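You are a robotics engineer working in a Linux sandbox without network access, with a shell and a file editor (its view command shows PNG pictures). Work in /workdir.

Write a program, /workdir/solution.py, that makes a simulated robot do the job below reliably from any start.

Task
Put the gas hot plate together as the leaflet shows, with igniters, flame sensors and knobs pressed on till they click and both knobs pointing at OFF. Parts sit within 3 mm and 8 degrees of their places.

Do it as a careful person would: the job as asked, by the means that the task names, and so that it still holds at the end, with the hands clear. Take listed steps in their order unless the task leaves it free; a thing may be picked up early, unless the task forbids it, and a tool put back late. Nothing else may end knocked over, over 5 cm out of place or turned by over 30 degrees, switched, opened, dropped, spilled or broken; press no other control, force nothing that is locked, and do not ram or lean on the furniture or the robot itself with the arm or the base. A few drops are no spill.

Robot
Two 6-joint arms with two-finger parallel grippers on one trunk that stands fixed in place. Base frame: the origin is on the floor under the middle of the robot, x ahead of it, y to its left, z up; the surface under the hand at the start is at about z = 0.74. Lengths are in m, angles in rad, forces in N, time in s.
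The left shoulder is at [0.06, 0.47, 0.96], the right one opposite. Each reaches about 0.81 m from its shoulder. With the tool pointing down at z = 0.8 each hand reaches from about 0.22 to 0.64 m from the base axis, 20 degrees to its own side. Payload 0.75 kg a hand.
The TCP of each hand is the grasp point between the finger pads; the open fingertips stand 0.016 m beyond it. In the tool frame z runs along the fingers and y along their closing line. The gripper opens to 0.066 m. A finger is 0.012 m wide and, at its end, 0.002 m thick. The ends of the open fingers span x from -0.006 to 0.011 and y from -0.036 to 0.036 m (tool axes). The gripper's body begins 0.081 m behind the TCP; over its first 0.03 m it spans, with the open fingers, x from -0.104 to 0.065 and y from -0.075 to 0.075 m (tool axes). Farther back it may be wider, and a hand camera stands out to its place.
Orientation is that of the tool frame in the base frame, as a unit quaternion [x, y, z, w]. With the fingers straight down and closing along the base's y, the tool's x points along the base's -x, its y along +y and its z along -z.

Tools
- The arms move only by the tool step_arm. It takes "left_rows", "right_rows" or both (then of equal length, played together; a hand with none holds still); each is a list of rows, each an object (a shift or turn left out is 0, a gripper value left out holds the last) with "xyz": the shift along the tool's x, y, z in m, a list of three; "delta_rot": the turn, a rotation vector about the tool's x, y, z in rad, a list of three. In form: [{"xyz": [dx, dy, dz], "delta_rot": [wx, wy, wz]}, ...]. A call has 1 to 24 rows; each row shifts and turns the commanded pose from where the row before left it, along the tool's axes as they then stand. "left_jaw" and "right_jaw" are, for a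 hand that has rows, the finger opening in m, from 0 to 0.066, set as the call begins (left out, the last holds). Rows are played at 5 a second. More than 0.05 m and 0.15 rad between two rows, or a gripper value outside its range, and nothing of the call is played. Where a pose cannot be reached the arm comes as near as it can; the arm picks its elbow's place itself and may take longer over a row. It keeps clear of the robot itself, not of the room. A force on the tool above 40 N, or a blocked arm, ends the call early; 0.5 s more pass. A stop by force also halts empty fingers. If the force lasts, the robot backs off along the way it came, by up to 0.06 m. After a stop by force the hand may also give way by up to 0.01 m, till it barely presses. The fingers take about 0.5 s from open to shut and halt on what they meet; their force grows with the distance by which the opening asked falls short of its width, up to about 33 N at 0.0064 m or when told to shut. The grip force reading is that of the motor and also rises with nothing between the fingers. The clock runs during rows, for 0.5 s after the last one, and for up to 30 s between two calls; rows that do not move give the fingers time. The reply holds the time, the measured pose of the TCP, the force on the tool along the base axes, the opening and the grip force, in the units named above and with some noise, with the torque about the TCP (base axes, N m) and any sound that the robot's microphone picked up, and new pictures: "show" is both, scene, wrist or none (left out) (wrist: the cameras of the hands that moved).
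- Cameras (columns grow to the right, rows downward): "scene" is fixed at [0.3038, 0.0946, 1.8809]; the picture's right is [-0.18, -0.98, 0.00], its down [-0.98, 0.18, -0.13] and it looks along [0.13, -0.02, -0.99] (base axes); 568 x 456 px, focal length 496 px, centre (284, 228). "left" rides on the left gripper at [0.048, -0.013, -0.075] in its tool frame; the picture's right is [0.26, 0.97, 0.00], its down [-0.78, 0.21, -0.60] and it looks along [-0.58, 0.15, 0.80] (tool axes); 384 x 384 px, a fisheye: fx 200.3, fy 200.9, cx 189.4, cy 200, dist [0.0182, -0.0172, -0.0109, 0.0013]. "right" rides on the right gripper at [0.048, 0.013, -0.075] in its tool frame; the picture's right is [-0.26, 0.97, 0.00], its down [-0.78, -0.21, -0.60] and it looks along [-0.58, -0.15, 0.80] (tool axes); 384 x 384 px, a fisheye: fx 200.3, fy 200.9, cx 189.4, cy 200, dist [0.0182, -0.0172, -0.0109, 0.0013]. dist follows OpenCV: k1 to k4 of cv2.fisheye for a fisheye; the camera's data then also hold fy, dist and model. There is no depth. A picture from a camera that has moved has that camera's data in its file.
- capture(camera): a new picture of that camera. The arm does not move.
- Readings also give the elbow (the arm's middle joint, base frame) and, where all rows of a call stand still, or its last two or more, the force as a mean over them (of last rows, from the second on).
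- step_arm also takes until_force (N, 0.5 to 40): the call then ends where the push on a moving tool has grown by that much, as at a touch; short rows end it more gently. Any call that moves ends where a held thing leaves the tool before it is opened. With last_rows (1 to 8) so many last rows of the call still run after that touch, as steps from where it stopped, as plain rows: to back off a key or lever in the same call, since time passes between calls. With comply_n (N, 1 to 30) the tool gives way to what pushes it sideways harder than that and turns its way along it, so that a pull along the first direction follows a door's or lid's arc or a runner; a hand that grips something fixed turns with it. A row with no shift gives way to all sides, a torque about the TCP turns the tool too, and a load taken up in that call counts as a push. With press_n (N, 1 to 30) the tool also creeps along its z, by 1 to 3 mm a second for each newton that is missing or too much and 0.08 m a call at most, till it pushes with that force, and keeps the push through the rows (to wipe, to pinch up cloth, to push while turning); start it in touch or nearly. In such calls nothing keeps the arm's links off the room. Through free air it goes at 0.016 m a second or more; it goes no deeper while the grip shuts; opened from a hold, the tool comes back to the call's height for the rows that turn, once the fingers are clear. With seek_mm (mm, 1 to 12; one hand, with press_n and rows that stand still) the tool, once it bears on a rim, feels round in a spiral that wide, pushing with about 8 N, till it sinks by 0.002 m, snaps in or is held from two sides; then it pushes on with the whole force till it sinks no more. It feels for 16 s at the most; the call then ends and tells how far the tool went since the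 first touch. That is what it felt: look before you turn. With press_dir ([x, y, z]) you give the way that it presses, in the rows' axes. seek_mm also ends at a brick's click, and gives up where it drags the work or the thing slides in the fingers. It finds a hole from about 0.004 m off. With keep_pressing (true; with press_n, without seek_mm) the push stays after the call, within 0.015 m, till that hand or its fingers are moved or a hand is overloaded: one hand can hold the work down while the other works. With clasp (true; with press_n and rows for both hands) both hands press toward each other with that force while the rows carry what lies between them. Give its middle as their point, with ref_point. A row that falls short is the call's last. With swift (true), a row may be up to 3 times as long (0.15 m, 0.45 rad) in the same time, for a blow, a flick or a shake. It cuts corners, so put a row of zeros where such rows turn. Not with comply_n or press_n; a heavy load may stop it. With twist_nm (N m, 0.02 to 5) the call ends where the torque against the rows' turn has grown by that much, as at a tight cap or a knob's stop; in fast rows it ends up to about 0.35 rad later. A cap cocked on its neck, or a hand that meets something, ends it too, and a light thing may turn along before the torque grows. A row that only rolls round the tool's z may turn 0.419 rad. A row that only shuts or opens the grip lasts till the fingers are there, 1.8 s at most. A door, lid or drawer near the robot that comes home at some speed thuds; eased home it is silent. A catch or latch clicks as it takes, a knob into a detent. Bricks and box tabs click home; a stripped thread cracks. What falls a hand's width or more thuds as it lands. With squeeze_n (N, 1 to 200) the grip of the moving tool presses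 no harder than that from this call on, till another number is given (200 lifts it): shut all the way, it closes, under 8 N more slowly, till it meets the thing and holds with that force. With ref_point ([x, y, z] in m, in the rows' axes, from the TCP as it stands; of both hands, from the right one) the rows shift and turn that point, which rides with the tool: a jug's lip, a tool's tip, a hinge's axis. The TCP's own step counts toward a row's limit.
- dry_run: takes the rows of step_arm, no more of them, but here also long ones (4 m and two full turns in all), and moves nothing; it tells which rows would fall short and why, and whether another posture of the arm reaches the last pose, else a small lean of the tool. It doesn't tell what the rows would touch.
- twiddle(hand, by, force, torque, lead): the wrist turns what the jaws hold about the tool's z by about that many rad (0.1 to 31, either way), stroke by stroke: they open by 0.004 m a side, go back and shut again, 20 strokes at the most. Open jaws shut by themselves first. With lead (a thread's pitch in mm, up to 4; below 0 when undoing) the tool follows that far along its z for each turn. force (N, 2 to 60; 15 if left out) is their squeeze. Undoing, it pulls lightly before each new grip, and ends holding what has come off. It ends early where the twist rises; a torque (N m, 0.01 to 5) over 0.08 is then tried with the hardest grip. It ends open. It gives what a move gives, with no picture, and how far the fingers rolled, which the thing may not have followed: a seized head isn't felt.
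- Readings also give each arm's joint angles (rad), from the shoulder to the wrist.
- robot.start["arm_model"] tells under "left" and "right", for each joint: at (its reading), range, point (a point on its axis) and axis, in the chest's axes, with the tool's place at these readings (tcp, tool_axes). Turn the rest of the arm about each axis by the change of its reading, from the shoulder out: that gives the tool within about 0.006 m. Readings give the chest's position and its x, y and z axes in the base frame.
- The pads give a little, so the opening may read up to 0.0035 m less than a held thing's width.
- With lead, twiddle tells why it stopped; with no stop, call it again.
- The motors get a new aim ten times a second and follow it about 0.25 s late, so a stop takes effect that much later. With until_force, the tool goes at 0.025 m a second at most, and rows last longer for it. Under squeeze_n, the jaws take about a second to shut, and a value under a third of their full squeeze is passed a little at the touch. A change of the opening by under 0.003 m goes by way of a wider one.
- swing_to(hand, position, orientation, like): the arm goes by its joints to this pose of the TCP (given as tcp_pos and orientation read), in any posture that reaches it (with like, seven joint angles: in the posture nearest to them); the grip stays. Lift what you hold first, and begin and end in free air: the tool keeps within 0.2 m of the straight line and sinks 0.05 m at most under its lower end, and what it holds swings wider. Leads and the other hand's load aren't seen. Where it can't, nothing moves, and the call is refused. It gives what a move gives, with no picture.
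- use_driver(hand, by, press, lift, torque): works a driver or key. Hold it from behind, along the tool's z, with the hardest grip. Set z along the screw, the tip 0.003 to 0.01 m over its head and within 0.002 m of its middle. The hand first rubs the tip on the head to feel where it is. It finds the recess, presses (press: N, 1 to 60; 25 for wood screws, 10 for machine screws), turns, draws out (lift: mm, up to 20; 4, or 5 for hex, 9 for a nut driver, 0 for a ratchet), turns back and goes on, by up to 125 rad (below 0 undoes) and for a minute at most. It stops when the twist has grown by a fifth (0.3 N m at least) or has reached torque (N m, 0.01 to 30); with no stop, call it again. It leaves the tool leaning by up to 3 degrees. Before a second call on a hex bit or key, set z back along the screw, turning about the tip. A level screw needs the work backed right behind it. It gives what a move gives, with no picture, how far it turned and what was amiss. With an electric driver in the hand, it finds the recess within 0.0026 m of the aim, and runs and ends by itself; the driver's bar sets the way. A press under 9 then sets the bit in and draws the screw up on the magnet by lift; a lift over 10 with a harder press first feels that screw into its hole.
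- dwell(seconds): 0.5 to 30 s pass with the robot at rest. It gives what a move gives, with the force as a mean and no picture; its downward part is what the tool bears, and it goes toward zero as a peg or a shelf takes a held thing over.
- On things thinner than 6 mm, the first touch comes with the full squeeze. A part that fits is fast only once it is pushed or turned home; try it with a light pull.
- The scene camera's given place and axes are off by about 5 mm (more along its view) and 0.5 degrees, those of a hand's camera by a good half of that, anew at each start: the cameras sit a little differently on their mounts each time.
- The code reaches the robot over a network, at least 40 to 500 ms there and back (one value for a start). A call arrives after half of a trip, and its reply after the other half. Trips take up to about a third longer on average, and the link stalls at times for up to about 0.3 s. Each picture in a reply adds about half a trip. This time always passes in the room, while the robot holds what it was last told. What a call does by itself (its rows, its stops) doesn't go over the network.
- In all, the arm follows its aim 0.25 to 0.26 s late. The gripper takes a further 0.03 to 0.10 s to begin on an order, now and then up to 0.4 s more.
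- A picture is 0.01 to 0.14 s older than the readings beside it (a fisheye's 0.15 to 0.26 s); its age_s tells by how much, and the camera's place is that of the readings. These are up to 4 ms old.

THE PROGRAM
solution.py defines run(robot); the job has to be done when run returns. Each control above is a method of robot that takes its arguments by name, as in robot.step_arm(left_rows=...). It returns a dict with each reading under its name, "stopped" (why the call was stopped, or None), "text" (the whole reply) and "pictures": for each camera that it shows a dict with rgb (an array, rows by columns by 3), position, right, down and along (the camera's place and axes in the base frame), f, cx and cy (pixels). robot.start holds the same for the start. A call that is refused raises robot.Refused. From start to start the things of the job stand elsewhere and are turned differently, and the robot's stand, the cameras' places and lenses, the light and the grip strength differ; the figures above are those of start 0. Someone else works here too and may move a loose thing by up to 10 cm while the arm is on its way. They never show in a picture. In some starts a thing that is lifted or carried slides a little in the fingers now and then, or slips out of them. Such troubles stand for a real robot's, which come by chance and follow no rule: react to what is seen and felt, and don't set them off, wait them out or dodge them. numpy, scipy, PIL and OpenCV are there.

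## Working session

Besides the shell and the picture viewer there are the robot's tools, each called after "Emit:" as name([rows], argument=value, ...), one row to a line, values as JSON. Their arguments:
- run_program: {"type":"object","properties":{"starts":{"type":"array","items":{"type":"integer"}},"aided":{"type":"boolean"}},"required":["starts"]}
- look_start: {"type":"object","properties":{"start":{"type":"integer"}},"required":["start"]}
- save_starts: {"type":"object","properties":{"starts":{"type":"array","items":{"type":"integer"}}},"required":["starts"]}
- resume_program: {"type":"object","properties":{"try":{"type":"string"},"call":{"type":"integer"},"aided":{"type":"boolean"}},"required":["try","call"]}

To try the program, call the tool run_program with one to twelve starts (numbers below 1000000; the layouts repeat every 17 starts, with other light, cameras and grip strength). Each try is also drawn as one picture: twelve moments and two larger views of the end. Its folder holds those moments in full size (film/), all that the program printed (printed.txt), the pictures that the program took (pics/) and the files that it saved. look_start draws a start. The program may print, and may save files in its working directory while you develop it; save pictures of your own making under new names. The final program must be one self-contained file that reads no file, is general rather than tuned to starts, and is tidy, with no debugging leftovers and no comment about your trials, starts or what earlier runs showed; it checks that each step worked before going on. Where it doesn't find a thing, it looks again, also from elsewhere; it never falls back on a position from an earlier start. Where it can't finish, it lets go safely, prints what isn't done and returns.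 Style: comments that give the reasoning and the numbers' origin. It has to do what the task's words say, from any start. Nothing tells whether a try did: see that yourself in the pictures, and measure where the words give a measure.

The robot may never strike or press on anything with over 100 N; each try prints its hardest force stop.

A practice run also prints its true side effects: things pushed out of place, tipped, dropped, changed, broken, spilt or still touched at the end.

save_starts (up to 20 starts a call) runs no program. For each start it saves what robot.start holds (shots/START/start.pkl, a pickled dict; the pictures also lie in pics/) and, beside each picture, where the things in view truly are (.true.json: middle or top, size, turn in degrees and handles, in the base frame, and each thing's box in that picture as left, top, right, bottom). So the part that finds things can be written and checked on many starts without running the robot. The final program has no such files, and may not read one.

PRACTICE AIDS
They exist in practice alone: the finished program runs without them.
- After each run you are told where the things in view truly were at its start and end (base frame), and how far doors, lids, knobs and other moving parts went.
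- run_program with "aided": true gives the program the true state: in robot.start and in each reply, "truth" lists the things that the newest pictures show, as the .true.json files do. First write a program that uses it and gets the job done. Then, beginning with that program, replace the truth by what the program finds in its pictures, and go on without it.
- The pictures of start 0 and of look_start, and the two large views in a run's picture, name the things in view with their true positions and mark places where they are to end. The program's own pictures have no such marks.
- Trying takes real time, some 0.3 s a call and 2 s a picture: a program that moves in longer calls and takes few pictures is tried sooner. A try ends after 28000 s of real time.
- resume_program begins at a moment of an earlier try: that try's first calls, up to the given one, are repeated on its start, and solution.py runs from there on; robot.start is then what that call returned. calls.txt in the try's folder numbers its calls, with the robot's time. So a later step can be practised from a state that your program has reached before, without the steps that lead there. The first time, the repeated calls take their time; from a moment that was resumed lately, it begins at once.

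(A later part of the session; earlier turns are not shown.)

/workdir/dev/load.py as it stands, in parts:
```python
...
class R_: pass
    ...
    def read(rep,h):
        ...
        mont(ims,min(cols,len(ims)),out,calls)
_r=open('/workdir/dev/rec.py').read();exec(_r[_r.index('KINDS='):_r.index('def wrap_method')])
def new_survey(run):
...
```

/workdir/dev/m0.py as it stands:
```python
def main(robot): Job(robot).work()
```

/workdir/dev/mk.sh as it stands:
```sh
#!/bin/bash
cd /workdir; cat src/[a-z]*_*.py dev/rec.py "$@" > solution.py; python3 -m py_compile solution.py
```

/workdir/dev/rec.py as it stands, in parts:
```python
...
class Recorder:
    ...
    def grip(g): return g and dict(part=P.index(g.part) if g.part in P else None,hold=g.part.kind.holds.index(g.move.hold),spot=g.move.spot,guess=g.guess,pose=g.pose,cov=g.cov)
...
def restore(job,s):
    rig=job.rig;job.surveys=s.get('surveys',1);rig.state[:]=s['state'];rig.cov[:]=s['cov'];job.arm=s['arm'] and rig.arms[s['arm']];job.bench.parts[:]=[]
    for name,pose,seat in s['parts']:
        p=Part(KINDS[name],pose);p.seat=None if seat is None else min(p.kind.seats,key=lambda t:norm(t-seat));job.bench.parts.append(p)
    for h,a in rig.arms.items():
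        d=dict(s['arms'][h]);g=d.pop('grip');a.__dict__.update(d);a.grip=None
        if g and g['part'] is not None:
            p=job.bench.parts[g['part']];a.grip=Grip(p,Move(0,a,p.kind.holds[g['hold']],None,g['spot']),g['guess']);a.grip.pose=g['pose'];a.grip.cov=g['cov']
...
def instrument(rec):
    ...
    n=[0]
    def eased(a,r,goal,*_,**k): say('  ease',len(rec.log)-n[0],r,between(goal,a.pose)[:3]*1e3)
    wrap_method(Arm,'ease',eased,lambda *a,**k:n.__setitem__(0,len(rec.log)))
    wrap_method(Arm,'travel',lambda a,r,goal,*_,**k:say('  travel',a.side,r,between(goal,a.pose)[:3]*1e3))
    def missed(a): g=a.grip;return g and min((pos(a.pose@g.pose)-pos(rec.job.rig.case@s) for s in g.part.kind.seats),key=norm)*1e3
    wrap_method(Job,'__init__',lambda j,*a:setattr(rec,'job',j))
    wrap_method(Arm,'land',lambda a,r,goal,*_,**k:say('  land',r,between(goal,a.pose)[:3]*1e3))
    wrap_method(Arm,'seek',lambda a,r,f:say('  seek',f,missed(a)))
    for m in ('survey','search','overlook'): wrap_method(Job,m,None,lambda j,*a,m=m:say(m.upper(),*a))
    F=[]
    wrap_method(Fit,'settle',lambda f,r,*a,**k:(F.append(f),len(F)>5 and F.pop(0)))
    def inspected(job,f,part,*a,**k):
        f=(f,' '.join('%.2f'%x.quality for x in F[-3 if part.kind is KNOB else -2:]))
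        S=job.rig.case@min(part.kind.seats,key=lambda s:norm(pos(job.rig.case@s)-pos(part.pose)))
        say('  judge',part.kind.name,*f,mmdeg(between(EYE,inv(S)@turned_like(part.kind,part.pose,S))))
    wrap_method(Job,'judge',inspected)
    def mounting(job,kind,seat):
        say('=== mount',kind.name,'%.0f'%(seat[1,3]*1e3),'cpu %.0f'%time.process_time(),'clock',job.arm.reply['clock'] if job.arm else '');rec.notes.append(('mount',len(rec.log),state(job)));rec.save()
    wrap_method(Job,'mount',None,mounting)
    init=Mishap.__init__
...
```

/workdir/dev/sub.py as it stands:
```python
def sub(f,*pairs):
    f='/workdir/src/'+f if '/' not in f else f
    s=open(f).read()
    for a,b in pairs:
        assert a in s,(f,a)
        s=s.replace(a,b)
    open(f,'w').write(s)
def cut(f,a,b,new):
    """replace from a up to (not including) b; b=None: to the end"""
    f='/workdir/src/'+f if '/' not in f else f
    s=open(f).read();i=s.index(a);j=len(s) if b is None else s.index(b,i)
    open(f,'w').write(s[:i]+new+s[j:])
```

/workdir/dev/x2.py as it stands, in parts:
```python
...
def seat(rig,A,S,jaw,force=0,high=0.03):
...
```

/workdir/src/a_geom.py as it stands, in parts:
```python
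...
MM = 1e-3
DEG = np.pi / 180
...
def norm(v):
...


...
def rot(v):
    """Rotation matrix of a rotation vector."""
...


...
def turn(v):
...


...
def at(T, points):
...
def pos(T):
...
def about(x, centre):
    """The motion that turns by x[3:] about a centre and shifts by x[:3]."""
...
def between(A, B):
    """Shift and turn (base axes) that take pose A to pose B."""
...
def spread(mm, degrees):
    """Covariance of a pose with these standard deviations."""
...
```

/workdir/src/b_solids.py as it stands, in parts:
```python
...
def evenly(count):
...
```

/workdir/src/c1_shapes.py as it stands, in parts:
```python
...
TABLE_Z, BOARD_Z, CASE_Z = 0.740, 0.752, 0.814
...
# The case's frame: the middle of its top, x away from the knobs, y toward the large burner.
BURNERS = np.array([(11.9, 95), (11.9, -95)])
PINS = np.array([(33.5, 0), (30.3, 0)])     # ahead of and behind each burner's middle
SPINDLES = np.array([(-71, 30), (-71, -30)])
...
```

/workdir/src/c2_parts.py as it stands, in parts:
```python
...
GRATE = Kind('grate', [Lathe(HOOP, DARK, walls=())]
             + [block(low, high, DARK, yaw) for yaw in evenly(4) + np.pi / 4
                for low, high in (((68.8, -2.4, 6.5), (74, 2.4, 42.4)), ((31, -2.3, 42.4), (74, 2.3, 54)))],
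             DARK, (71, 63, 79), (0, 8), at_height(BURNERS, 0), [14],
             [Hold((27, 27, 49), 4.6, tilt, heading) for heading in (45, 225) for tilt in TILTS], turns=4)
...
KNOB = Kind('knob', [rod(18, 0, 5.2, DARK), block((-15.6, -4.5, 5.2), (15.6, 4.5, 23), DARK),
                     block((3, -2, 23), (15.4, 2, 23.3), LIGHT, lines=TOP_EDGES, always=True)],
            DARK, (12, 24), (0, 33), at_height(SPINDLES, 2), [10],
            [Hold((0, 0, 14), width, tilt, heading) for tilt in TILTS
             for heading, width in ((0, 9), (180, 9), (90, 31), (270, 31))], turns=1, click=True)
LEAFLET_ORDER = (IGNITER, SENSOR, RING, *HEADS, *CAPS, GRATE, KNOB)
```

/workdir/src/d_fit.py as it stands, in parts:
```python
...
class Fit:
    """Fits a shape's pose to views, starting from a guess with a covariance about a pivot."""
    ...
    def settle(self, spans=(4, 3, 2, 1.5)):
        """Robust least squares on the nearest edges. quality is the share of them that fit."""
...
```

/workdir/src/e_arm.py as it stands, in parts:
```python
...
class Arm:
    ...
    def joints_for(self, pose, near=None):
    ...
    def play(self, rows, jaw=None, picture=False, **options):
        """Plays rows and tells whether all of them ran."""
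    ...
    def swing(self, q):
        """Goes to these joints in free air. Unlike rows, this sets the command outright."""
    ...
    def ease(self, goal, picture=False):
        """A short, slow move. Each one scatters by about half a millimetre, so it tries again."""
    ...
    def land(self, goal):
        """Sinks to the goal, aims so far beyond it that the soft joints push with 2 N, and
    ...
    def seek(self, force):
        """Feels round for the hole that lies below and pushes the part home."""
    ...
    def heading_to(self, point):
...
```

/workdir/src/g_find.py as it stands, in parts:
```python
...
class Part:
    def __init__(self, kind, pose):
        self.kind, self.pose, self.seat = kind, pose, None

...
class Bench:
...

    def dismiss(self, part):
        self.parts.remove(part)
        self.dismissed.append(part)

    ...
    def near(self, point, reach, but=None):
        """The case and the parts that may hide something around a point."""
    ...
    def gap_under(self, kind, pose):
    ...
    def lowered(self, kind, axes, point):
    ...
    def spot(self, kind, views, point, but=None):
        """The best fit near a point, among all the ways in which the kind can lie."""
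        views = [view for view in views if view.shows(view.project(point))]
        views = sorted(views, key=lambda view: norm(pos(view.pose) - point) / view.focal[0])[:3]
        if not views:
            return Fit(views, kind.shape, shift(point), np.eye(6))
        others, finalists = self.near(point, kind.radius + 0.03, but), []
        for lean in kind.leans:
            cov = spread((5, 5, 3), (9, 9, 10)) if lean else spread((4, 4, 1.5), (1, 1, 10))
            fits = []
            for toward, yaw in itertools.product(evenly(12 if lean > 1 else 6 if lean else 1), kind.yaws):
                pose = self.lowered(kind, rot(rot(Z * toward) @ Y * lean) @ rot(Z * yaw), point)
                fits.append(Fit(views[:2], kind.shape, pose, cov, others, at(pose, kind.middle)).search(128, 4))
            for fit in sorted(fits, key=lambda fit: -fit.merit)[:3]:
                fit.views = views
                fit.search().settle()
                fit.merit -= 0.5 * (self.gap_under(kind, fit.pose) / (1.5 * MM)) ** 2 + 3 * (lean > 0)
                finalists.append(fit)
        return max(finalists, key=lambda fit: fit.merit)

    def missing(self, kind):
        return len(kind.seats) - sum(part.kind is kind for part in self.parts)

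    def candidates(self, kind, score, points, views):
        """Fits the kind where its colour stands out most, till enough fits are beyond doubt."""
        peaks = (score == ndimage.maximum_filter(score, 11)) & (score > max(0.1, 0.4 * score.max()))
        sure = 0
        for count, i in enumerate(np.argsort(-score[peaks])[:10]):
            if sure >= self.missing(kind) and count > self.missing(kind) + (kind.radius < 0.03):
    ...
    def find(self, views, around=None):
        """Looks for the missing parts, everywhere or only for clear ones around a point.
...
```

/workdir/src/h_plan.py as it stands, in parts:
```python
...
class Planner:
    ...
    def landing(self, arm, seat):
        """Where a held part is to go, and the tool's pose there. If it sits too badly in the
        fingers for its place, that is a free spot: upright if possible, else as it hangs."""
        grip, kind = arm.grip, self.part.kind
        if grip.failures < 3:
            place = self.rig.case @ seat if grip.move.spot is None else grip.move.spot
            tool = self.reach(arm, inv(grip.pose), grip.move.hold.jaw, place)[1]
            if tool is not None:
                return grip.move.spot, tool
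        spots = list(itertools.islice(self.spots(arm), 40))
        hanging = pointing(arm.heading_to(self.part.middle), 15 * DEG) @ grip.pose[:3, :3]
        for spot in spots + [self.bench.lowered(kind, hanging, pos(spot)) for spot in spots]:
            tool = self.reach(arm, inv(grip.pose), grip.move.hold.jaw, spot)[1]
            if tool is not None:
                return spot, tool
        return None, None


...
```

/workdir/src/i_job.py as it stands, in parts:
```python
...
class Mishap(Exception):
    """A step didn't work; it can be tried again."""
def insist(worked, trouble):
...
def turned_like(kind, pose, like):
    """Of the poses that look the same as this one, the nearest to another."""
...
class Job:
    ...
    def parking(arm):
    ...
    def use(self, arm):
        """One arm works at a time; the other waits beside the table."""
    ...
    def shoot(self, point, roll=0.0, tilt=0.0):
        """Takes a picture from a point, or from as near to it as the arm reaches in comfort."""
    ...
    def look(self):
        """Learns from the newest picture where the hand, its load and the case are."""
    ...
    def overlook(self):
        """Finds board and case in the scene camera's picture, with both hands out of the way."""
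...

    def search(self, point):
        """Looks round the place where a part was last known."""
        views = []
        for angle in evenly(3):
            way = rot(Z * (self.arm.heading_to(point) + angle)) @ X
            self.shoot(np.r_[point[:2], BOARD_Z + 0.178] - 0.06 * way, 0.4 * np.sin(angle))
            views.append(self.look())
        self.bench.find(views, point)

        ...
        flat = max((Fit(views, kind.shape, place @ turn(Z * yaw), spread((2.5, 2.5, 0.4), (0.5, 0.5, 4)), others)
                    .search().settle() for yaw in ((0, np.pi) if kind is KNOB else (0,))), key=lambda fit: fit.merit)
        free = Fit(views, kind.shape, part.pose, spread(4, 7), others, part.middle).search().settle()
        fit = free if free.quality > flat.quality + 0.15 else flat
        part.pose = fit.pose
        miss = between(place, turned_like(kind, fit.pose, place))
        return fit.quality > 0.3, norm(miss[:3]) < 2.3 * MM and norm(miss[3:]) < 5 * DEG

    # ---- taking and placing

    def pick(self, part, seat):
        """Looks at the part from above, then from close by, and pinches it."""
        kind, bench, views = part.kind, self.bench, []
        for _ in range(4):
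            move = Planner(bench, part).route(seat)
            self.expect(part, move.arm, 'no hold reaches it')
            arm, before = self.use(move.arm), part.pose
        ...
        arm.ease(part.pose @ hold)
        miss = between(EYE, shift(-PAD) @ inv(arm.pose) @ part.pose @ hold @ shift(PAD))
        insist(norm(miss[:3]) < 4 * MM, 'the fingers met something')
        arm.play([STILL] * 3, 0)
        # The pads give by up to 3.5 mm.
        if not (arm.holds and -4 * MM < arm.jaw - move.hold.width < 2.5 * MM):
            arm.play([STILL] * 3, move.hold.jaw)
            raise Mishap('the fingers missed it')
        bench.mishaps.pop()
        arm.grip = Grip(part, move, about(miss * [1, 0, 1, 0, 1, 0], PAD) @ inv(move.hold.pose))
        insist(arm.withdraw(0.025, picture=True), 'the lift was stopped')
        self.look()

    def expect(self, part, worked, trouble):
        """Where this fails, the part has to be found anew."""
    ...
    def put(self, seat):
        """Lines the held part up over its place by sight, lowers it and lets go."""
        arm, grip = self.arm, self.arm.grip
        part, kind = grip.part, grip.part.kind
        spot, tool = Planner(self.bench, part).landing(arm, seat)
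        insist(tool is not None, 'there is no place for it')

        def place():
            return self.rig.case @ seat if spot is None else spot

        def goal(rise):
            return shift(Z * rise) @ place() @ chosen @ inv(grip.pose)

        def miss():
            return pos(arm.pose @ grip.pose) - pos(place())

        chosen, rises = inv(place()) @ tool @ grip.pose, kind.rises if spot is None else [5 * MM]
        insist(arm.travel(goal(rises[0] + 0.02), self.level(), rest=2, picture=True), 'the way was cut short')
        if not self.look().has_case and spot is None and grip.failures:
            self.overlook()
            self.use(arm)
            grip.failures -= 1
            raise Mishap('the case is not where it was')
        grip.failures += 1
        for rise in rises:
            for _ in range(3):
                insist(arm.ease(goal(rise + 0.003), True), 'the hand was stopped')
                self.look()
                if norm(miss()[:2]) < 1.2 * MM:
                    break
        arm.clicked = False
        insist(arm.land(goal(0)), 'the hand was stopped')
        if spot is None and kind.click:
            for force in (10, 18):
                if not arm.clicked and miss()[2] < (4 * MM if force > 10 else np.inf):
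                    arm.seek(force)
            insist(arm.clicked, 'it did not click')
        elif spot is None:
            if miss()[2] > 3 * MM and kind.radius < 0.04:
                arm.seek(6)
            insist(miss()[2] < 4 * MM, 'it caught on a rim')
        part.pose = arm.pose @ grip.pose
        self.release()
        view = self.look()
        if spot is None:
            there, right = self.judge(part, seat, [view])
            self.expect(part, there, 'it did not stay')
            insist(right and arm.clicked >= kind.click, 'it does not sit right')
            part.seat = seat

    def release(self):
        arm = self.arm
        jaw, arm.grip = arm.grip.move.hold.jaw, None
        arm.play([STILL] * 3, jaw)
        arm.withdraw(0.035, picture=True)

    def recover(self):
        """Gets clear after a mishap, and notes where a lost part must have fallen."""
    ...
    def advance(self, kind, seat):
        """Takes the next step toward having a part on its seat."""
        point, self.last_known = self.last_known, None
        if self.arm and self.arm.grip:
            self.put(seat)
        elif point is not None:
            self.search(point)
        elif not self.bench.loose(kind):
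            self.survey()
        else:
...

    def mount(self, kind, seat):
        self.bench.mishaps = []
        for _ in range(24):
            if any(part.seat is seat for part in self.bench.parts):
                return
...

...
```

View /tmp/p.png

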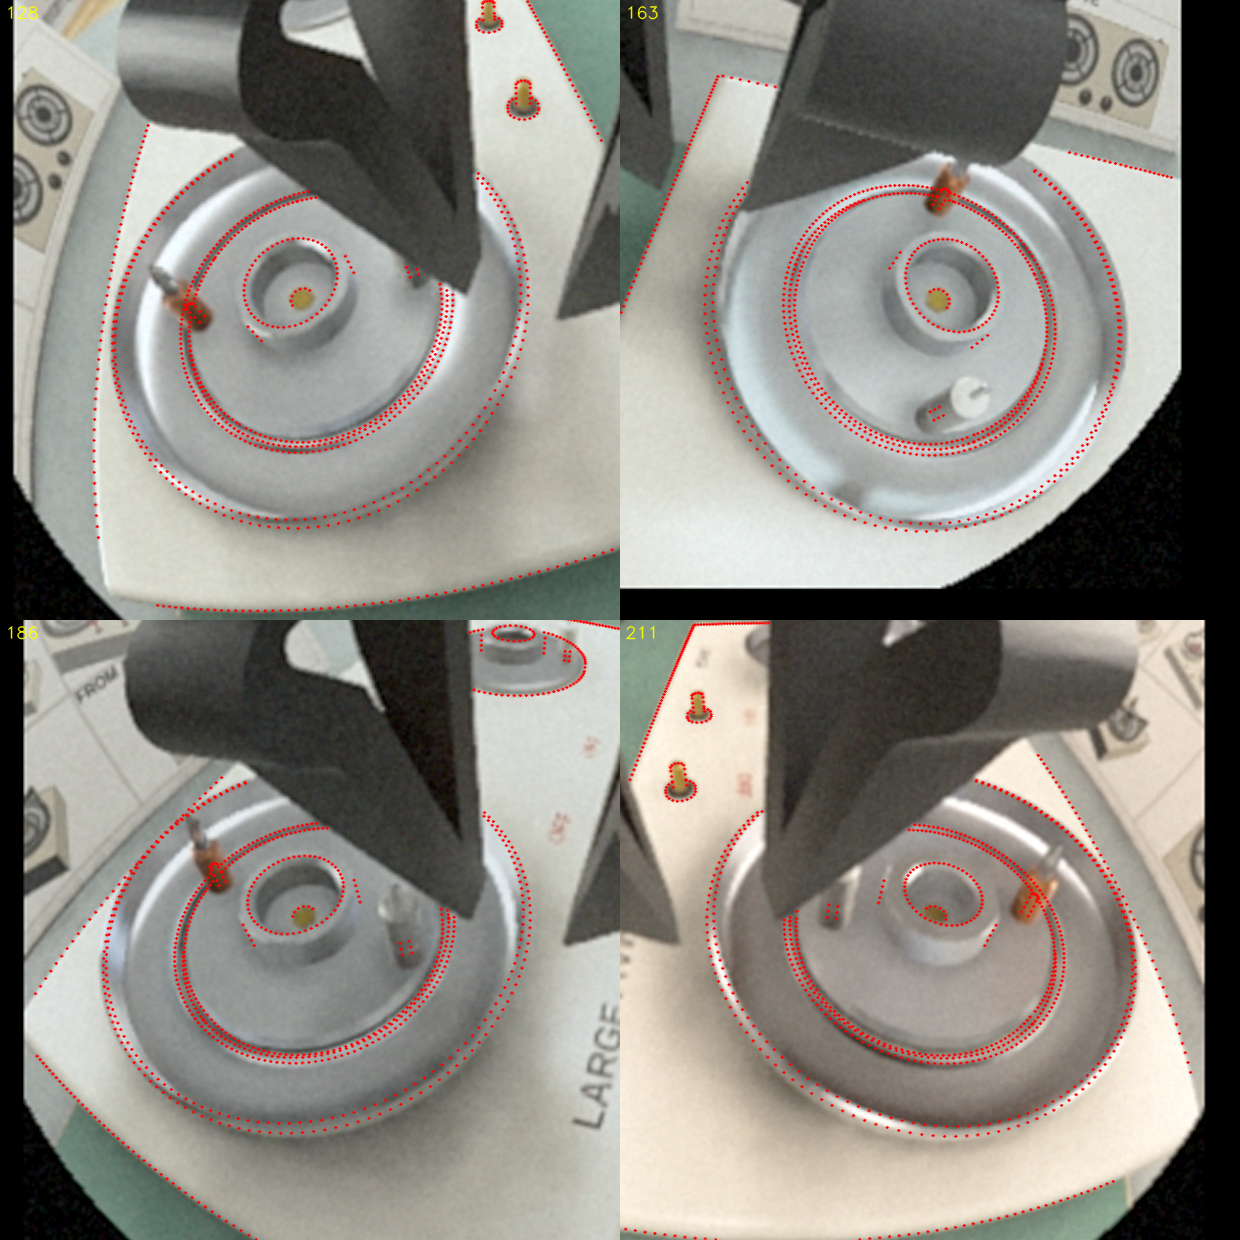

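```bash
cd /workdir; sed -n '/mount flame sensor -95/,/mount drip ring -95/p' runs/019_start1/trace.txt | grep -vE "travel|ease|look@[0-9]+ [-0-9. ]+$" | cut -c1-170 | head -40; for s in 0 1 3 5 9; do grep -E "judge" runs/019_start$s/trace.txt | sed 's/(np.True_, /(/; s/np.//g; s/  */ /g' | awk '{printf "%s | ", $0} END {print ""}' | sed 's/ judge//g' | cut -c1-1200; done
```

```text
97 === mount flame sensor -95 cpu 62 clock 286.0
97 route flame sensor right tilt 25 0.6  q [-0.2  0.6  1.8  0.6  0.9 -2.2]
102   spot flame sensor q0.83 m12 lean 0 [-2.   1.7 -0.4  0.4 -0.1  0. ]
111   look@111 0.55 0.94 grip [-0.4 -0.1  0.3  0.8  0.4 -0.5] n1 q0.66 w8.4
113   look@113 0.82 - grip [-0.4 -0.1  0.1  0.6  0.9 -0.4] n2 q0.74 w8.4 miss [-3.5  0.5 26.4  1.1  1.2  0. ]
118   look@118 0.76 - grip [-0.3 -0.1  0.   0.6  0.9 -0.4] n3 q0.77 w8.4 miss [ 0.2 -0.9  9.3 -0.5  0.1 -0. ]
120   land True [ 1.  -0.3  3.6]
121   ! the right tool went since the first touch: [0.0004, -0.0001, -0.0009] heard: snap stopped in row 2 (right hand): it sank and bears again, or is held from two side
121   seek 10 [ 1.3  0.3 -1.6]
123   judge flame sensor (np.True_, False) 0.65 0.88 [ 2.7 -0.1 -2.4 -0.5 -5.3 -0. ]
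123   MISHAP it does not sit right
124 route flame sensor right tilt 20 0.4  q [ 0.6  0.9  1.  -0.2  0.9  0.4]
127   spot flame sensor q0.81 m7 lean 0 [ 0.3  0.2 -3.4  0.2  5.3 -0. ]
135   ! heard: pop
135   look@135 0.84 - grip [-0.6 -0.4 -1.3  0.9  2.4 -0.4] n1 q0.64 w8.6 miss [ 5.1  0.4 20.3 -1.9  1.7  0. ]
136   look@136 0.83 - grip [-0.6 -0.4 -1.4  0.8  3.6 -0.3] n2 q0.75 w8.6 miss [-0.2 -0.4 27.9 -0.3  1.   0. ]
138   look@138 0.76 - grip [-0.6 -0.5 -1.5  0.8  4.1 -0.3] n3 q0.69 w8.6 miss [-0.4 -0.5 10.8  0.   0.7 -0. ]
140   land True [ 0.9 -0.3  4.4]
141   ! the right tool went since the first touch: [0.0003, 0.0, -0.0007] heard: snap stopped in row 2 (right hand): it sank and bears again, or is held from two sides; t
141   seek 10 [ 4.   0.8 -4.1]
143   judge flame sensor (np.True_, True) 0.67 0.79 [-0.  -0.1 -0.  -0.  -0.   0. ]
143 === mount drip ring 95 cpu 68 clock 367.9
143 route drip ring left tilt 20 1.6  q [-0.8  0.5  1.9  0.5  0.5 -1.1]
147   spot drip ring q0.78 m142 lean 1 [14.5  1.1  0.2 -0.6 -0.1 -0. ]
147 route drip ring left tilt 20 1.6  q [-0.8  0.5  1.9  0.5  0.5 -1.1]
148   spot drip ring q0.41 m-89 lean 1 [ 1.9  0.8 -1.7  1.5  0.8 -0. ]
148   MISHAP it is not where it was
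149 SEARCH [0.4 0.2 0.8]
152 found e head[-164  158   12]1 l head[-176 -126    4]52 grate[136 316  28]0 grate[ 117 -297   28]0 p ring[ -90 -281   10]4 ge cap[-95 -87   8]5 ll cap[-146   50    7]0
152 route drip ring left tilt 20 1.5  q [-0.4  0.5  2.  -0.5  0.6  1.7]
153   spot drip ring q0.61 m53 lean 2 [ 0.8 -1.3  1.  -2.7  0.1 -0. ]
162   look@162 - - grip [-0.5 -0.  -0.9  0.1 -1.4  0. ] n1 q0.57 w1.9
163   look@163 0.80 - grip [ 6.5 -0.1  1.3  0.   1.8  4.9] n1 q0.73 w1.9 miss [-0.6  2.6 49.7  3.  -1.4  0. ]
168   look@168 0.76 - grip [ 6.7 -0.1  1.3  0.1  1.7  5.2] n2 q0.74 w1.9 miss [ 0.4 -0.5 41.4 -0.1 -0.3 -0. ]
173   look@173 0.68 - grip [ 7.2 -0.1  1.1  0.2  1.7  5.7] n3 q0.70 w1.9 miss [-0.5  0.8  9.   0.8  0.2 -0. ]
175   land True [-0.5  0.2 -1. ]
177   judge drip ring (np.True_, True) 0.69 0.35 [-0.1 -0.2  0.1  0.3  0.1  0. ]
177 === mount drip ring -95 cpu 88 clock 449.8
38 igniter (True) 0.67 0.68 [ 0.3 -0.5 0. 0. -0. -0. ] | 54 igniter (True) 0.68 0.73 [ 1.3 0.3 0.1 0.1 0.1 -0. ] | 76 flame sensor (True) 0.70 0.76 [ 0.7 -0.2 0. -0.1 -0. 0. ] | 100 flame sensor (True) 0.73 0.80 [-0.1 -0.1 -0. -0.1 -0. -0. ] | 128 drip ring (False) 0.69 0.76 [ 0.1 -2.7 0.2 0.8 -0.2 0. ] | 163 drip ring (False) 0.66 0.63 [-0.1 -3.4 -0.1 -0.5 0.1 -0. ] | 186 drip ring (True) 0.61 0.34 [ 0.7 -1. -0.1 0.4 0. 0. ] | 211 drip ring (True) 0.70 0.71 [ 2.3 0.1 0.1 0.1 0.8 -0. ] | 232 large head (True) 0.66 0.79 [-0.4 0.4 -0.1 -0. 0. 0. ] | 253 small head (True) 0.52 0.57 [ 0.2 -0.6 0. 0. -0.1 -0. ] | 273 large cap (True) 0.77 0.76 [ 0.5 0. -0. -0. -0. -0. ] | 293 small cap (True) 0.87 0.86 [ 0.1 -1.2 -0.2 -0.1 0.1 -0. ] | 319 grate (True) 0.59 0.59 [ 0.3 1.2 0.1 0.5 -0.4 -0.2] | 336 grate (True) 0.64 0.64 [-0.9 1.5 -0. -0.3 -0.5 0.4] | 363 knob (True) 0.72 0.60 0.73 [ 0.4 0.2 -0.2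 -0.1 0.1 0.7] | 
37 igniter (True) 0.72 0.70 [ 0.3 -0.1 0. 0.2 -0. -0. ] | 72 igniter (True) 0.72 0.69 [ 1.1 -0.1 0. 0. 0.1 0. ] | 97 flame sensor (True) 0.75 0.83 [ 0.7 -0.2 0. -0. -0. 0. ] | 123 flame sensor (False) 0.65 0.88 [ 2.7 -0.1 -2.4 -0.5 -5.3 -0. ] | 143 flame sensor (True) 0.67 0.79 [-0. -0.1 -0. -0. -0. 0. ] | 177 drip ring (True) 0.69 0.35 [-0.1 -0.2 0.1 0.3 0.1 0. ] | 201 drip ring (True) 0.68 0.51 [ 1.7 -0.8 0.2 -0.3 -0.2 0. ] | 221 large head (True) 0.74 0.77 [ 0.3 0.1 0.1 -0.1 -0.1 -0. ] | 246 small head (True) 0.71 0.80 [-0.1 -1.4 -0.2 0. 0. 0. ] | 265 large cap (True) 0.74 0.71 [-0.1 -0.2 0.5 -0.2 -0.1 0. ] | 282 small cap (True) 0.64 0.70 [-0.2 -0.2 -0.2 -0.1 0.1 -0. ] | 299 grate (True) 0.59 0.59 [ 0.7 0.6 -0. -0. -0. 0.1] | 319 grate (True) 0.66 0.67 [-0.9 -0.6 0.1 -0.3 -0.3 -0.2] | 339 knob (True) 0.83 0.69 0.84 [ 0.3 0.1 -0.1 -0. 0.1 1.1] | 363 knob (True) 0.78 0.71 0.83 [ 0.2 -0. -0.2 -0.2 0. -0.2] | 
36 igniter (True) 0.68 0.55 [ 0.5 -0.5 0. 0. -0. -0. ] | 54 igniter (True) 0.80 0.81 [ 1.1 0.3 0.1 -0. 0.1 0. ] | 71 flame sensor (True) 0.61 0.67 [ 0.8 -0.3 -0. -0. -0. 0. ] | 93 flame sensor (True) 0.77 0.71 [-0.1 -0. -0. 0.1 -0.1 0. ] | 118 drip ring (True) 0.72 0.70 [-0.7 0.1 0.3 -0.1 0.3 -0. ] | 140 drip ring (True) 0.72 0.72 [-0.1 0.6 0.2 -0.2 0.2 -0. ] | 158 large head (True) 0.57 0.70 [-0.5 0.2 -0.2 0.1 0. 0. ] | 175 small head (True) 0.66 0.67 [-0.2 -0.8 -0.1 0.1 0. 0. ] | 196 large cap (True) 0.82 0.81 [-0.9 -0.3 -0.2 0.1 0.1 -0. ] | 219 small cap (True) 0.80 0.81 [-0.3 -1.5 -0.2 -0. -0.1 -0. ] | 238 grate (True) 0.59 0.59 [ 0.3 -0.8 0.1 0.2 -0.2 -0.7] | 259 grate (True) 0.60 0.61 [ 0.5 0.7 0.1 -0.2 -0.5 -0.1] | 275 knob (True) 0.72 0.60 0.78 [ 0.3 0. -0.4 0.1 0. -0.5] | 
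33 igniter (True) 0.69 0.42 [-0.5 -0.2 -0. -0. -0. -0. ] | 60 igniter (True) 0.65 0.62 [ 2. 0.1 0.1 -0. 0.1 -0. ] | 83 flame sensor (True) 0.77 0.69 [ 0.6 -0.1 -0. 0. -0.1 -0. ] | 105 flame sensor (True) 0.80 0.78 [-0.1 -0.2 -0. -0.1 -0. -0. ] | 129 drip ring (False) 0.68 0.57 [ 2.3 1.8 -0.1 0.2 0.2 -0. ] | 153 drip ring (True) 0.63 0.55 [ 0.5 -0.4 -0.1 0. 0.5 -0. ] | 181 drip ring (True) 0.70 0.72 [ 1.9 1.2 -0.2 0.1 1.1 0. ] | 198 large head (True) 0.62 0.71 [-0.7 0.6 -0.1 0.2 0.1 -0. ] | 217 small head (True) 0.60 0.74 [-0.6 -0.9 -0.3 -0. 0. 0. ] | 239 large cap (True) 0.79 0.78 [ 0.5 -0.3 -0.2 0. 0.1 -0. ] | 
35 igniter (True) 0.58 0.24 [ 0.3 -0.2 0. 0.1 -0. -0. ] | 63 igniter (True) 0.62 0.63 [ 1.4 -0.1 0. -0.1 0.1 0. ] | 85 flame sensor (True) 0.74 0.89 [ 0.8 -0.2 -0. 0. -0.1 0. ] | 106 flame sensor (True) 0.71 0.81 [ 0. -0. -0. -0. -0. 0.] | 130 drip ring (True) 0.64 0.48 [ 1.1 1.9 0.2 -0.2 -0.1 0. ] | 153 drip ring (True) 0.67 0.62 [ 2. -0.2 0.1 -0.2 0.4 0. ] | 181 large head (True) 0.81 0.77 [ 0.1 0.1 -0.2 0.1 0.1 -0. ] | 201 small head (True) 0.79 0.72 [ 0.4 -0.3 -0.1 0. 0.2 0. ] | 246 large cap (True) 0.70 0.70 [-0.1 0.7 0.1 -0.1 -0.2 -0. ] | 268 small cap (True) 0.73 0.75 [-0.1 -0.6 -0.2 -0. 0.1 -0. ] | 285 grate (True) 0.63 0.65 [-0.6 1.2 -0.1 0. -0.1 -0.3] | 304 grate (True) 0.62 0.62 [-0.5 0.2 -0. -0.4 -0.2 0.1] | 324 knob (True) 0.82 0.69 0.81 [ 0.7 0. -0.2 0. 0.1 1.2] | 353 knob (True) 0.75 0.63 0.75 [ 0. 0.2 -0.3 -0.1 0. 0. ] | 
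```

```bash
cd /workdir; cat runs/019_start*/trace.txt | grep miss | awk '{print ($3=="-")?"none":($3<0.55?"low":"ok")}' | sort | uniq -c; grep -h miss runs/019_start*/trace.txt | awk '$3=="-"' | cut -c1-150 | head; echo; grep -h "n1 " runs/019_start*/trace.txt | grep miss | cut -c1-150 | head -30
```

```text
      9 low
    157 ok

141   look@141 0.50 0.85 grip [ 0.1  0.   1.  -0.   0.6 -0.4] n1 q0.53 w3.3 miss [-1.1  3.7 19.  -1.8  1.9 -0. ]
175   look@175 0.71 - grip [-0.4 -0.  -0.9 -0.   0.5  0.5] n1 q0.55 w1.8 miss [-0.3  1.6 21.2 -1.   0.1  0. ]
198   look@198 0.90 - grip [-4.2  0.   2.4 -0.3  0.8  1.4] n1 q0.64 w1.8 miss [-4.5  1.5 52.2 -3.5  0.3  0. ]
269   look@269 0.66 - grip [-0.7 -0.2  1.3  0.3 -9.8  0.5] n1 q0.57 w54.5 miss [ 1.1  0.2  6.5 -4.1 -7.3 -0. ]
66   look@66 0.85 0.62 grip [-1.  -0.2 -1.8  1.4  3.9  1.4] n1 q0.75 w8.4 miss [ 1.7  1.  27.7  0.6 -6.5  0. ]
135   look@135 0.84 - grip [-0.6 -0.4 -1.3  0.9  2.4 -0.4] n1 q0.64 w8.6 miss [ 5.1  0.4 20.3 -1.9  1.7  0. ]
163   look@163 0.80 - grip [ 6.5 -0.1  1.3  0.   1.8  4.9] n1 q0.73 w1.9 miss [-0.6  2.6 49.7  3.  -1.4  0. ]
188   look@188 0.75 0.89 grip [-3.4  0.   8.8 -0.1 -7.1 -7.7] n1 q0.58 w1.9 miss [-1.5  2.5 26.2  0.6  0.7 -0. ]
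237   look@237 0.71 - grip [ 2.2 -0.1  5.   0.3 -5.8 -1.3] n1 q0.72 w40.5 miss [ 1.4  0.2 22.7 -0.8 -5.3 -0. ]
293   look@293 0.82 0.76 grip [-1.4  0.1 -1.4 -0.2  5.4  0.3] n1 q0.58 w5.7 miss [-4.   4.  28.5  4.4  3.9 -0.7]
104   look@104 0.73 0.85 grip [ 0.4 -0.   4.7  0.   0.1  0.6] n1 q0.68 w1.9 miss [-4.2  1.9 48.9  0.  -0.8 -0. ]
140   look@140 0.61 - grip [ 5.3 -0.   1.3 -0.4 -2.1 -0.7] n1 q0.58 w1.8 miss [-0.9  3.6 21.5 -0.6  1.1 -0. ]
235   look@235 0.60 - grip [ 2.2  0.1 -0.5 -0.2 -6.9  1. ] n1 q0.61 w54.7 miss [-1.   0.3  8.8 -3.  -5.2  0. ]
```

```bash
cd /workdir; cat > /tmp/e.py <<'E'
exec(open('/workdir/dev/sub.py').read())
sub('c1_shapes.py',('[(11.9, 95), (11.9, -95)]','[(12, 95), (12, -95)]'),('[(33.5, 0), (30.3, 0)]','[(33.8, 0), (30.1, 0)]'))
cut('g_find.py','        others, finalists = self.near','    def missing','''        others, finalists = self.near(point, kind.radius + 0.03, but), []
        for lean in kind.leans:
            # On its foot or on its side a part lies level; over the board's edge its slant is open.
            level = not 0 < lean < 1
            cov = spread((5, 5, 1.5), (1, 1, 10)) if level else spread((5, 5, 3), (9, 9, 10))
            fits = []
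            for toward, yaw in itertools.product(evenly(12 if lean > 1 else 6 if lean else 1), kind.yaws):
                pose = self.lowered(kind, rot(rot(Z * toward) @ Y * lean) @ rot(Z * yaw), point)
                fits.append(Fit(views[:2], kind.shape, pose, cov, others, at(pose, kind.middle)).search(128, 4))
            best = sorted(fits, key=lambda fit: -fit.merit)[:3]
            if lean > 1:
                # A lying pin looks much the same end for end.
                pose = about(np.r_[0, 0, 0, Z * np.pi], at(best[0].pose, 0.8 * kind.middle)) @ best[0].pose
                best.append(Fit(views, kind.shape, pose, cov, others, at(pose, kind.middle)))
            for fit in best:
                fit.views = views
                fit.search().settle()
                fit.merit -= 0.5 * (self.gap_under(kind, fit.pose) / (1.5 * MM)) ** 2 + 3 * (lean > 0)
                finalists.append(fit)
        return max(finalists, key=lambda fit: fit.merit)

''')
cut('i_job.py','    def search(self, point):','    # ---- taking and placing','''    def circle(self, point, count):
        """Pictures of a point, from some sides."""
        for angle in evenly(count):
            way = rot(Z * (self.arm.heading_to(point) + angle)) @ X
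            self.shoot(np.r_[point[:2], BOARD_Z + 0.178] - 0.06 * way, 0.4 * np.sin(angle))
            yield self.look()

    def judge(self, part, seat, views):
        """Fits a part near its seat. Tells whether it is there, and within 2.3 mm and 5 degrees:
        the task's 3 mm and 8 degrees, less what the fit may err."""
        kind, place = part.kind, self.rig.case @ seat
        others = self.bench.near(part.middle, kind.radius + 0.03, part)
        fit = max((Fit(views, kind.shape, place @ turn(Z * yaw), spread((2.5, 2.5, 0.4), (0.5, 0.5, 4)), others)
                   .search().settle() for yaw in ((0, np.pi) if kind is KNOB else (0,))), key=lambda fit: fit.merit)
        if not part.clicked:
            # Being free, this fit is always a little better; a part on a rim makes it far better.
            free = Fit(views, kind.shape, part.pose, spread(4, 7), others, part.middle).search().settle()
            fit = free if free.quality > fit.quality + 0.15 else fit
        part.pose = fit.pose
        miss = between(place, turned_like(kind, fit.pose, place))
        return fit.quality > 0.3, (part.clicked or norm(miss[:3]) < 2.3 * MM) and norm(miss[3:]) < 5 * DEG

    def confirm(self, part, seat, views):
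        """Makes sure that a part is on its seat; in doubt, from two more sides."""
        if not all(self.judge(part, seat, views)):
            there, right = self.judge(part, seat, views + list(self.circle(part.middle, 2)))
            part.seat = None
            self.expect(part, there, 'it is not on its seat')
            insist(right, 'it does not sit right')
        part.seat = seat

''')
cut('i_job.py','        if not self.look().has_case and spot is None and grip.failures:','    def release(self):','''        grip.failures += 1
        if not self.look().has_case and spot is None and grip.failures == 1:
            self.overlook()
            self.use(arm)
            raise Mishap('the case is not where it was')
        for rise in rises:
            for _ in range(3):
                insist(arm.ease(goal(rise + 0.003), True), 'the hand was stopped')
                self.look()
                if norm(miss()[:2]) < 1.2 * MM:
                    break
        # A push bends the arm aside. That helps a part into a bore, but drags one that has play.
        wide, arm.clicked = kind.radius > 0.04, False
        insist(arm.ease(goal(MM)) if wide else arm.land(goal(0)), 'the hand was stopped')
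        if spot is None and kind.click:
            for force in (10, 18):
                if not arm.clicked and miss()[2] < (4 * MM if force > 10 else np.inf):
                    arm.seek(force)
            insist(arm.clicked, 'it did not click')
        elif spot is None:
            if miss()[2] > 3 * MM and not wide:
                arm.seek(6)
            insist(miss()[2] < 4.5 * MM, 'it caught on a rim')
        part.pose = arm.pose @ grip.pose
        self.release()
        part.clicked = kind.click and arm.clicked
        view = self.look()
        if spot is None:
            self.confirm(part, seat, [view])
            if kind.click and not part.clicked:
                part.seat = None
                raise Mishap('it popped off again')

''')
sub('i_job.py',('            self.search(point)','            self.bench.find(list(self.circle(point, 3)), point)'),
("        bench.mishaps.pop()\n","        bench.mishaps.pop()\n        part.clicked = False\n"))
cut('i_job.py','    def mount(self, kind, seat):',None,'''    def attempt(self, name, step, *details):
        try:
            step(*details)
        except Mishap as trouble:
            print(f'{name}: {trouble}')
            self.recover()

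    def mount(self, kind, seat):
        self.bench.mishaps = []
        for _ in range(24):
            if not self.bench.seated(seat):
                self.attempt(kind.name, self.advance, kind, seat)
        return self.bench.seated(seat)

    def inspect(self):
        """A last look at the parts that lie on top, in case later work has moved one."""
        for side, arm in enumerate(self.rig.arms.values()):
            self.use(arm)
            views = list(self.circle(at(self.rig.case, pos(GRATE.seats[side]) * [0, 0.7, 0]), 2))
            for kind in (GRATE, KNOB):
                self.confirm(self.bench.seated(kind.seats[side]), kind.seats[side], views)

    def work(self):
        for arm in self.rig.arms.values():
            arm.swing(arm.joints_for(self.parking(arm)))
        steps = [(kind, seat) for kind in LEAFLET_ORDER for seat in kind.seats]
        for _ in range(3):
            if not all(self.mount(kind, seat) for kind, seat in steps):
                break
            self.attempt('last look', self.inspect)
            if all(self.bench.seated(seat) for _, seat in steps):
                break
        for _ in range(3):
            if self.arm and self.arm.grip:
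                self.attempt('setting down', self.put, None)
        self.use(None)
        left = [kind.name for kind, seat in steps if not self.bench.seated(seat)]
        print('Not on: ' + ', '.join(left) if left else 'The hot plate is put together.')
''')
sub('g_find.py',("self.kind, self.pose, self.seat = kind, pose, None","self.kind, self.pose, self.seat, self.clicked = kind, pose, None, False"),
("    def dismiss(self, part):","""    def seated(self, seat):
        return next((part for part in self.parts if part.seat is seat), None)

    def dismiss(self, part):"""))
sub('h_plan.py',("        if grip.failures < 3:","        if seat is not None and grip.failures < 3:"))
sub('/workdir/dev/rec.py',("('survey','search','overlook')","('survey','circle','overlook','inspect')"),("job.bench.parts.append(p)","p.clicked=p.kind.click and seat is not None;job.bench.parts.append(p)"),
("f=(f,' '.join('%.2f'%x.quality for x in F[-3 if part.kind is KNOB else -2:]))","f=(int(f[0]),int(f[1]),' '.join('%.2f'%x.quality for x in F[-(part.kind is KNOB)-2+part.clicked:]))"),
("    def mounting(job,kind,seat):\n","    def mounting(job,kind,seat):\n        if job.bench.seated(seat): return\n"))
E
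python3 /tmp/e.py; grep -n "def about" -A6 src/a_geom.py; dev/mk.sh dev/m0.py; export OMP_NUM_THREADS=1 OPENBLAS_NUM_THREADS=1;  (python3 dev/findbench.py - 019_start7 019_start1 > /tmp/o1 2>&1 &  python3 dev/findbench.py - 012_start10 012_start8 > /tmp/o2 2>&1; wait); cat /tmp/o1 /tmp/o2
```

```text
71:def about(x, centre):
72-    """The motion that turns by x[3:] about a centre and shifts by x[:3]."""
73-    R = rot(x[3:])
74-    return frame(R, centre + x[:3] - R @ centre)
75-
76-
77-def between(A, B):
019_start7 14 14 50s knob[ -46. -420.   11.]t0:d5 lean35
019_start1 14 14 38s
012_start10 14 14 42s knob[-135.  410.   11.]t0:d5 lean25
012_start8 14 14 49s
```

```bash
cd /workdir; cat > /tmp/e.py <<'E'
exec(open('/workdir/dev/sub.py').read())
sub('i_job.py',("        grip.failures += 1\n",""),("        insist(tool is not None, 'there is no place for it')\n","        insist(tool is not None, 'there is no place for it')\n        grip.failures += 1\n"))
E
python3 /tmp/e.py; dev/mk.sh dev/m0.py
```

```text
(no output)
```

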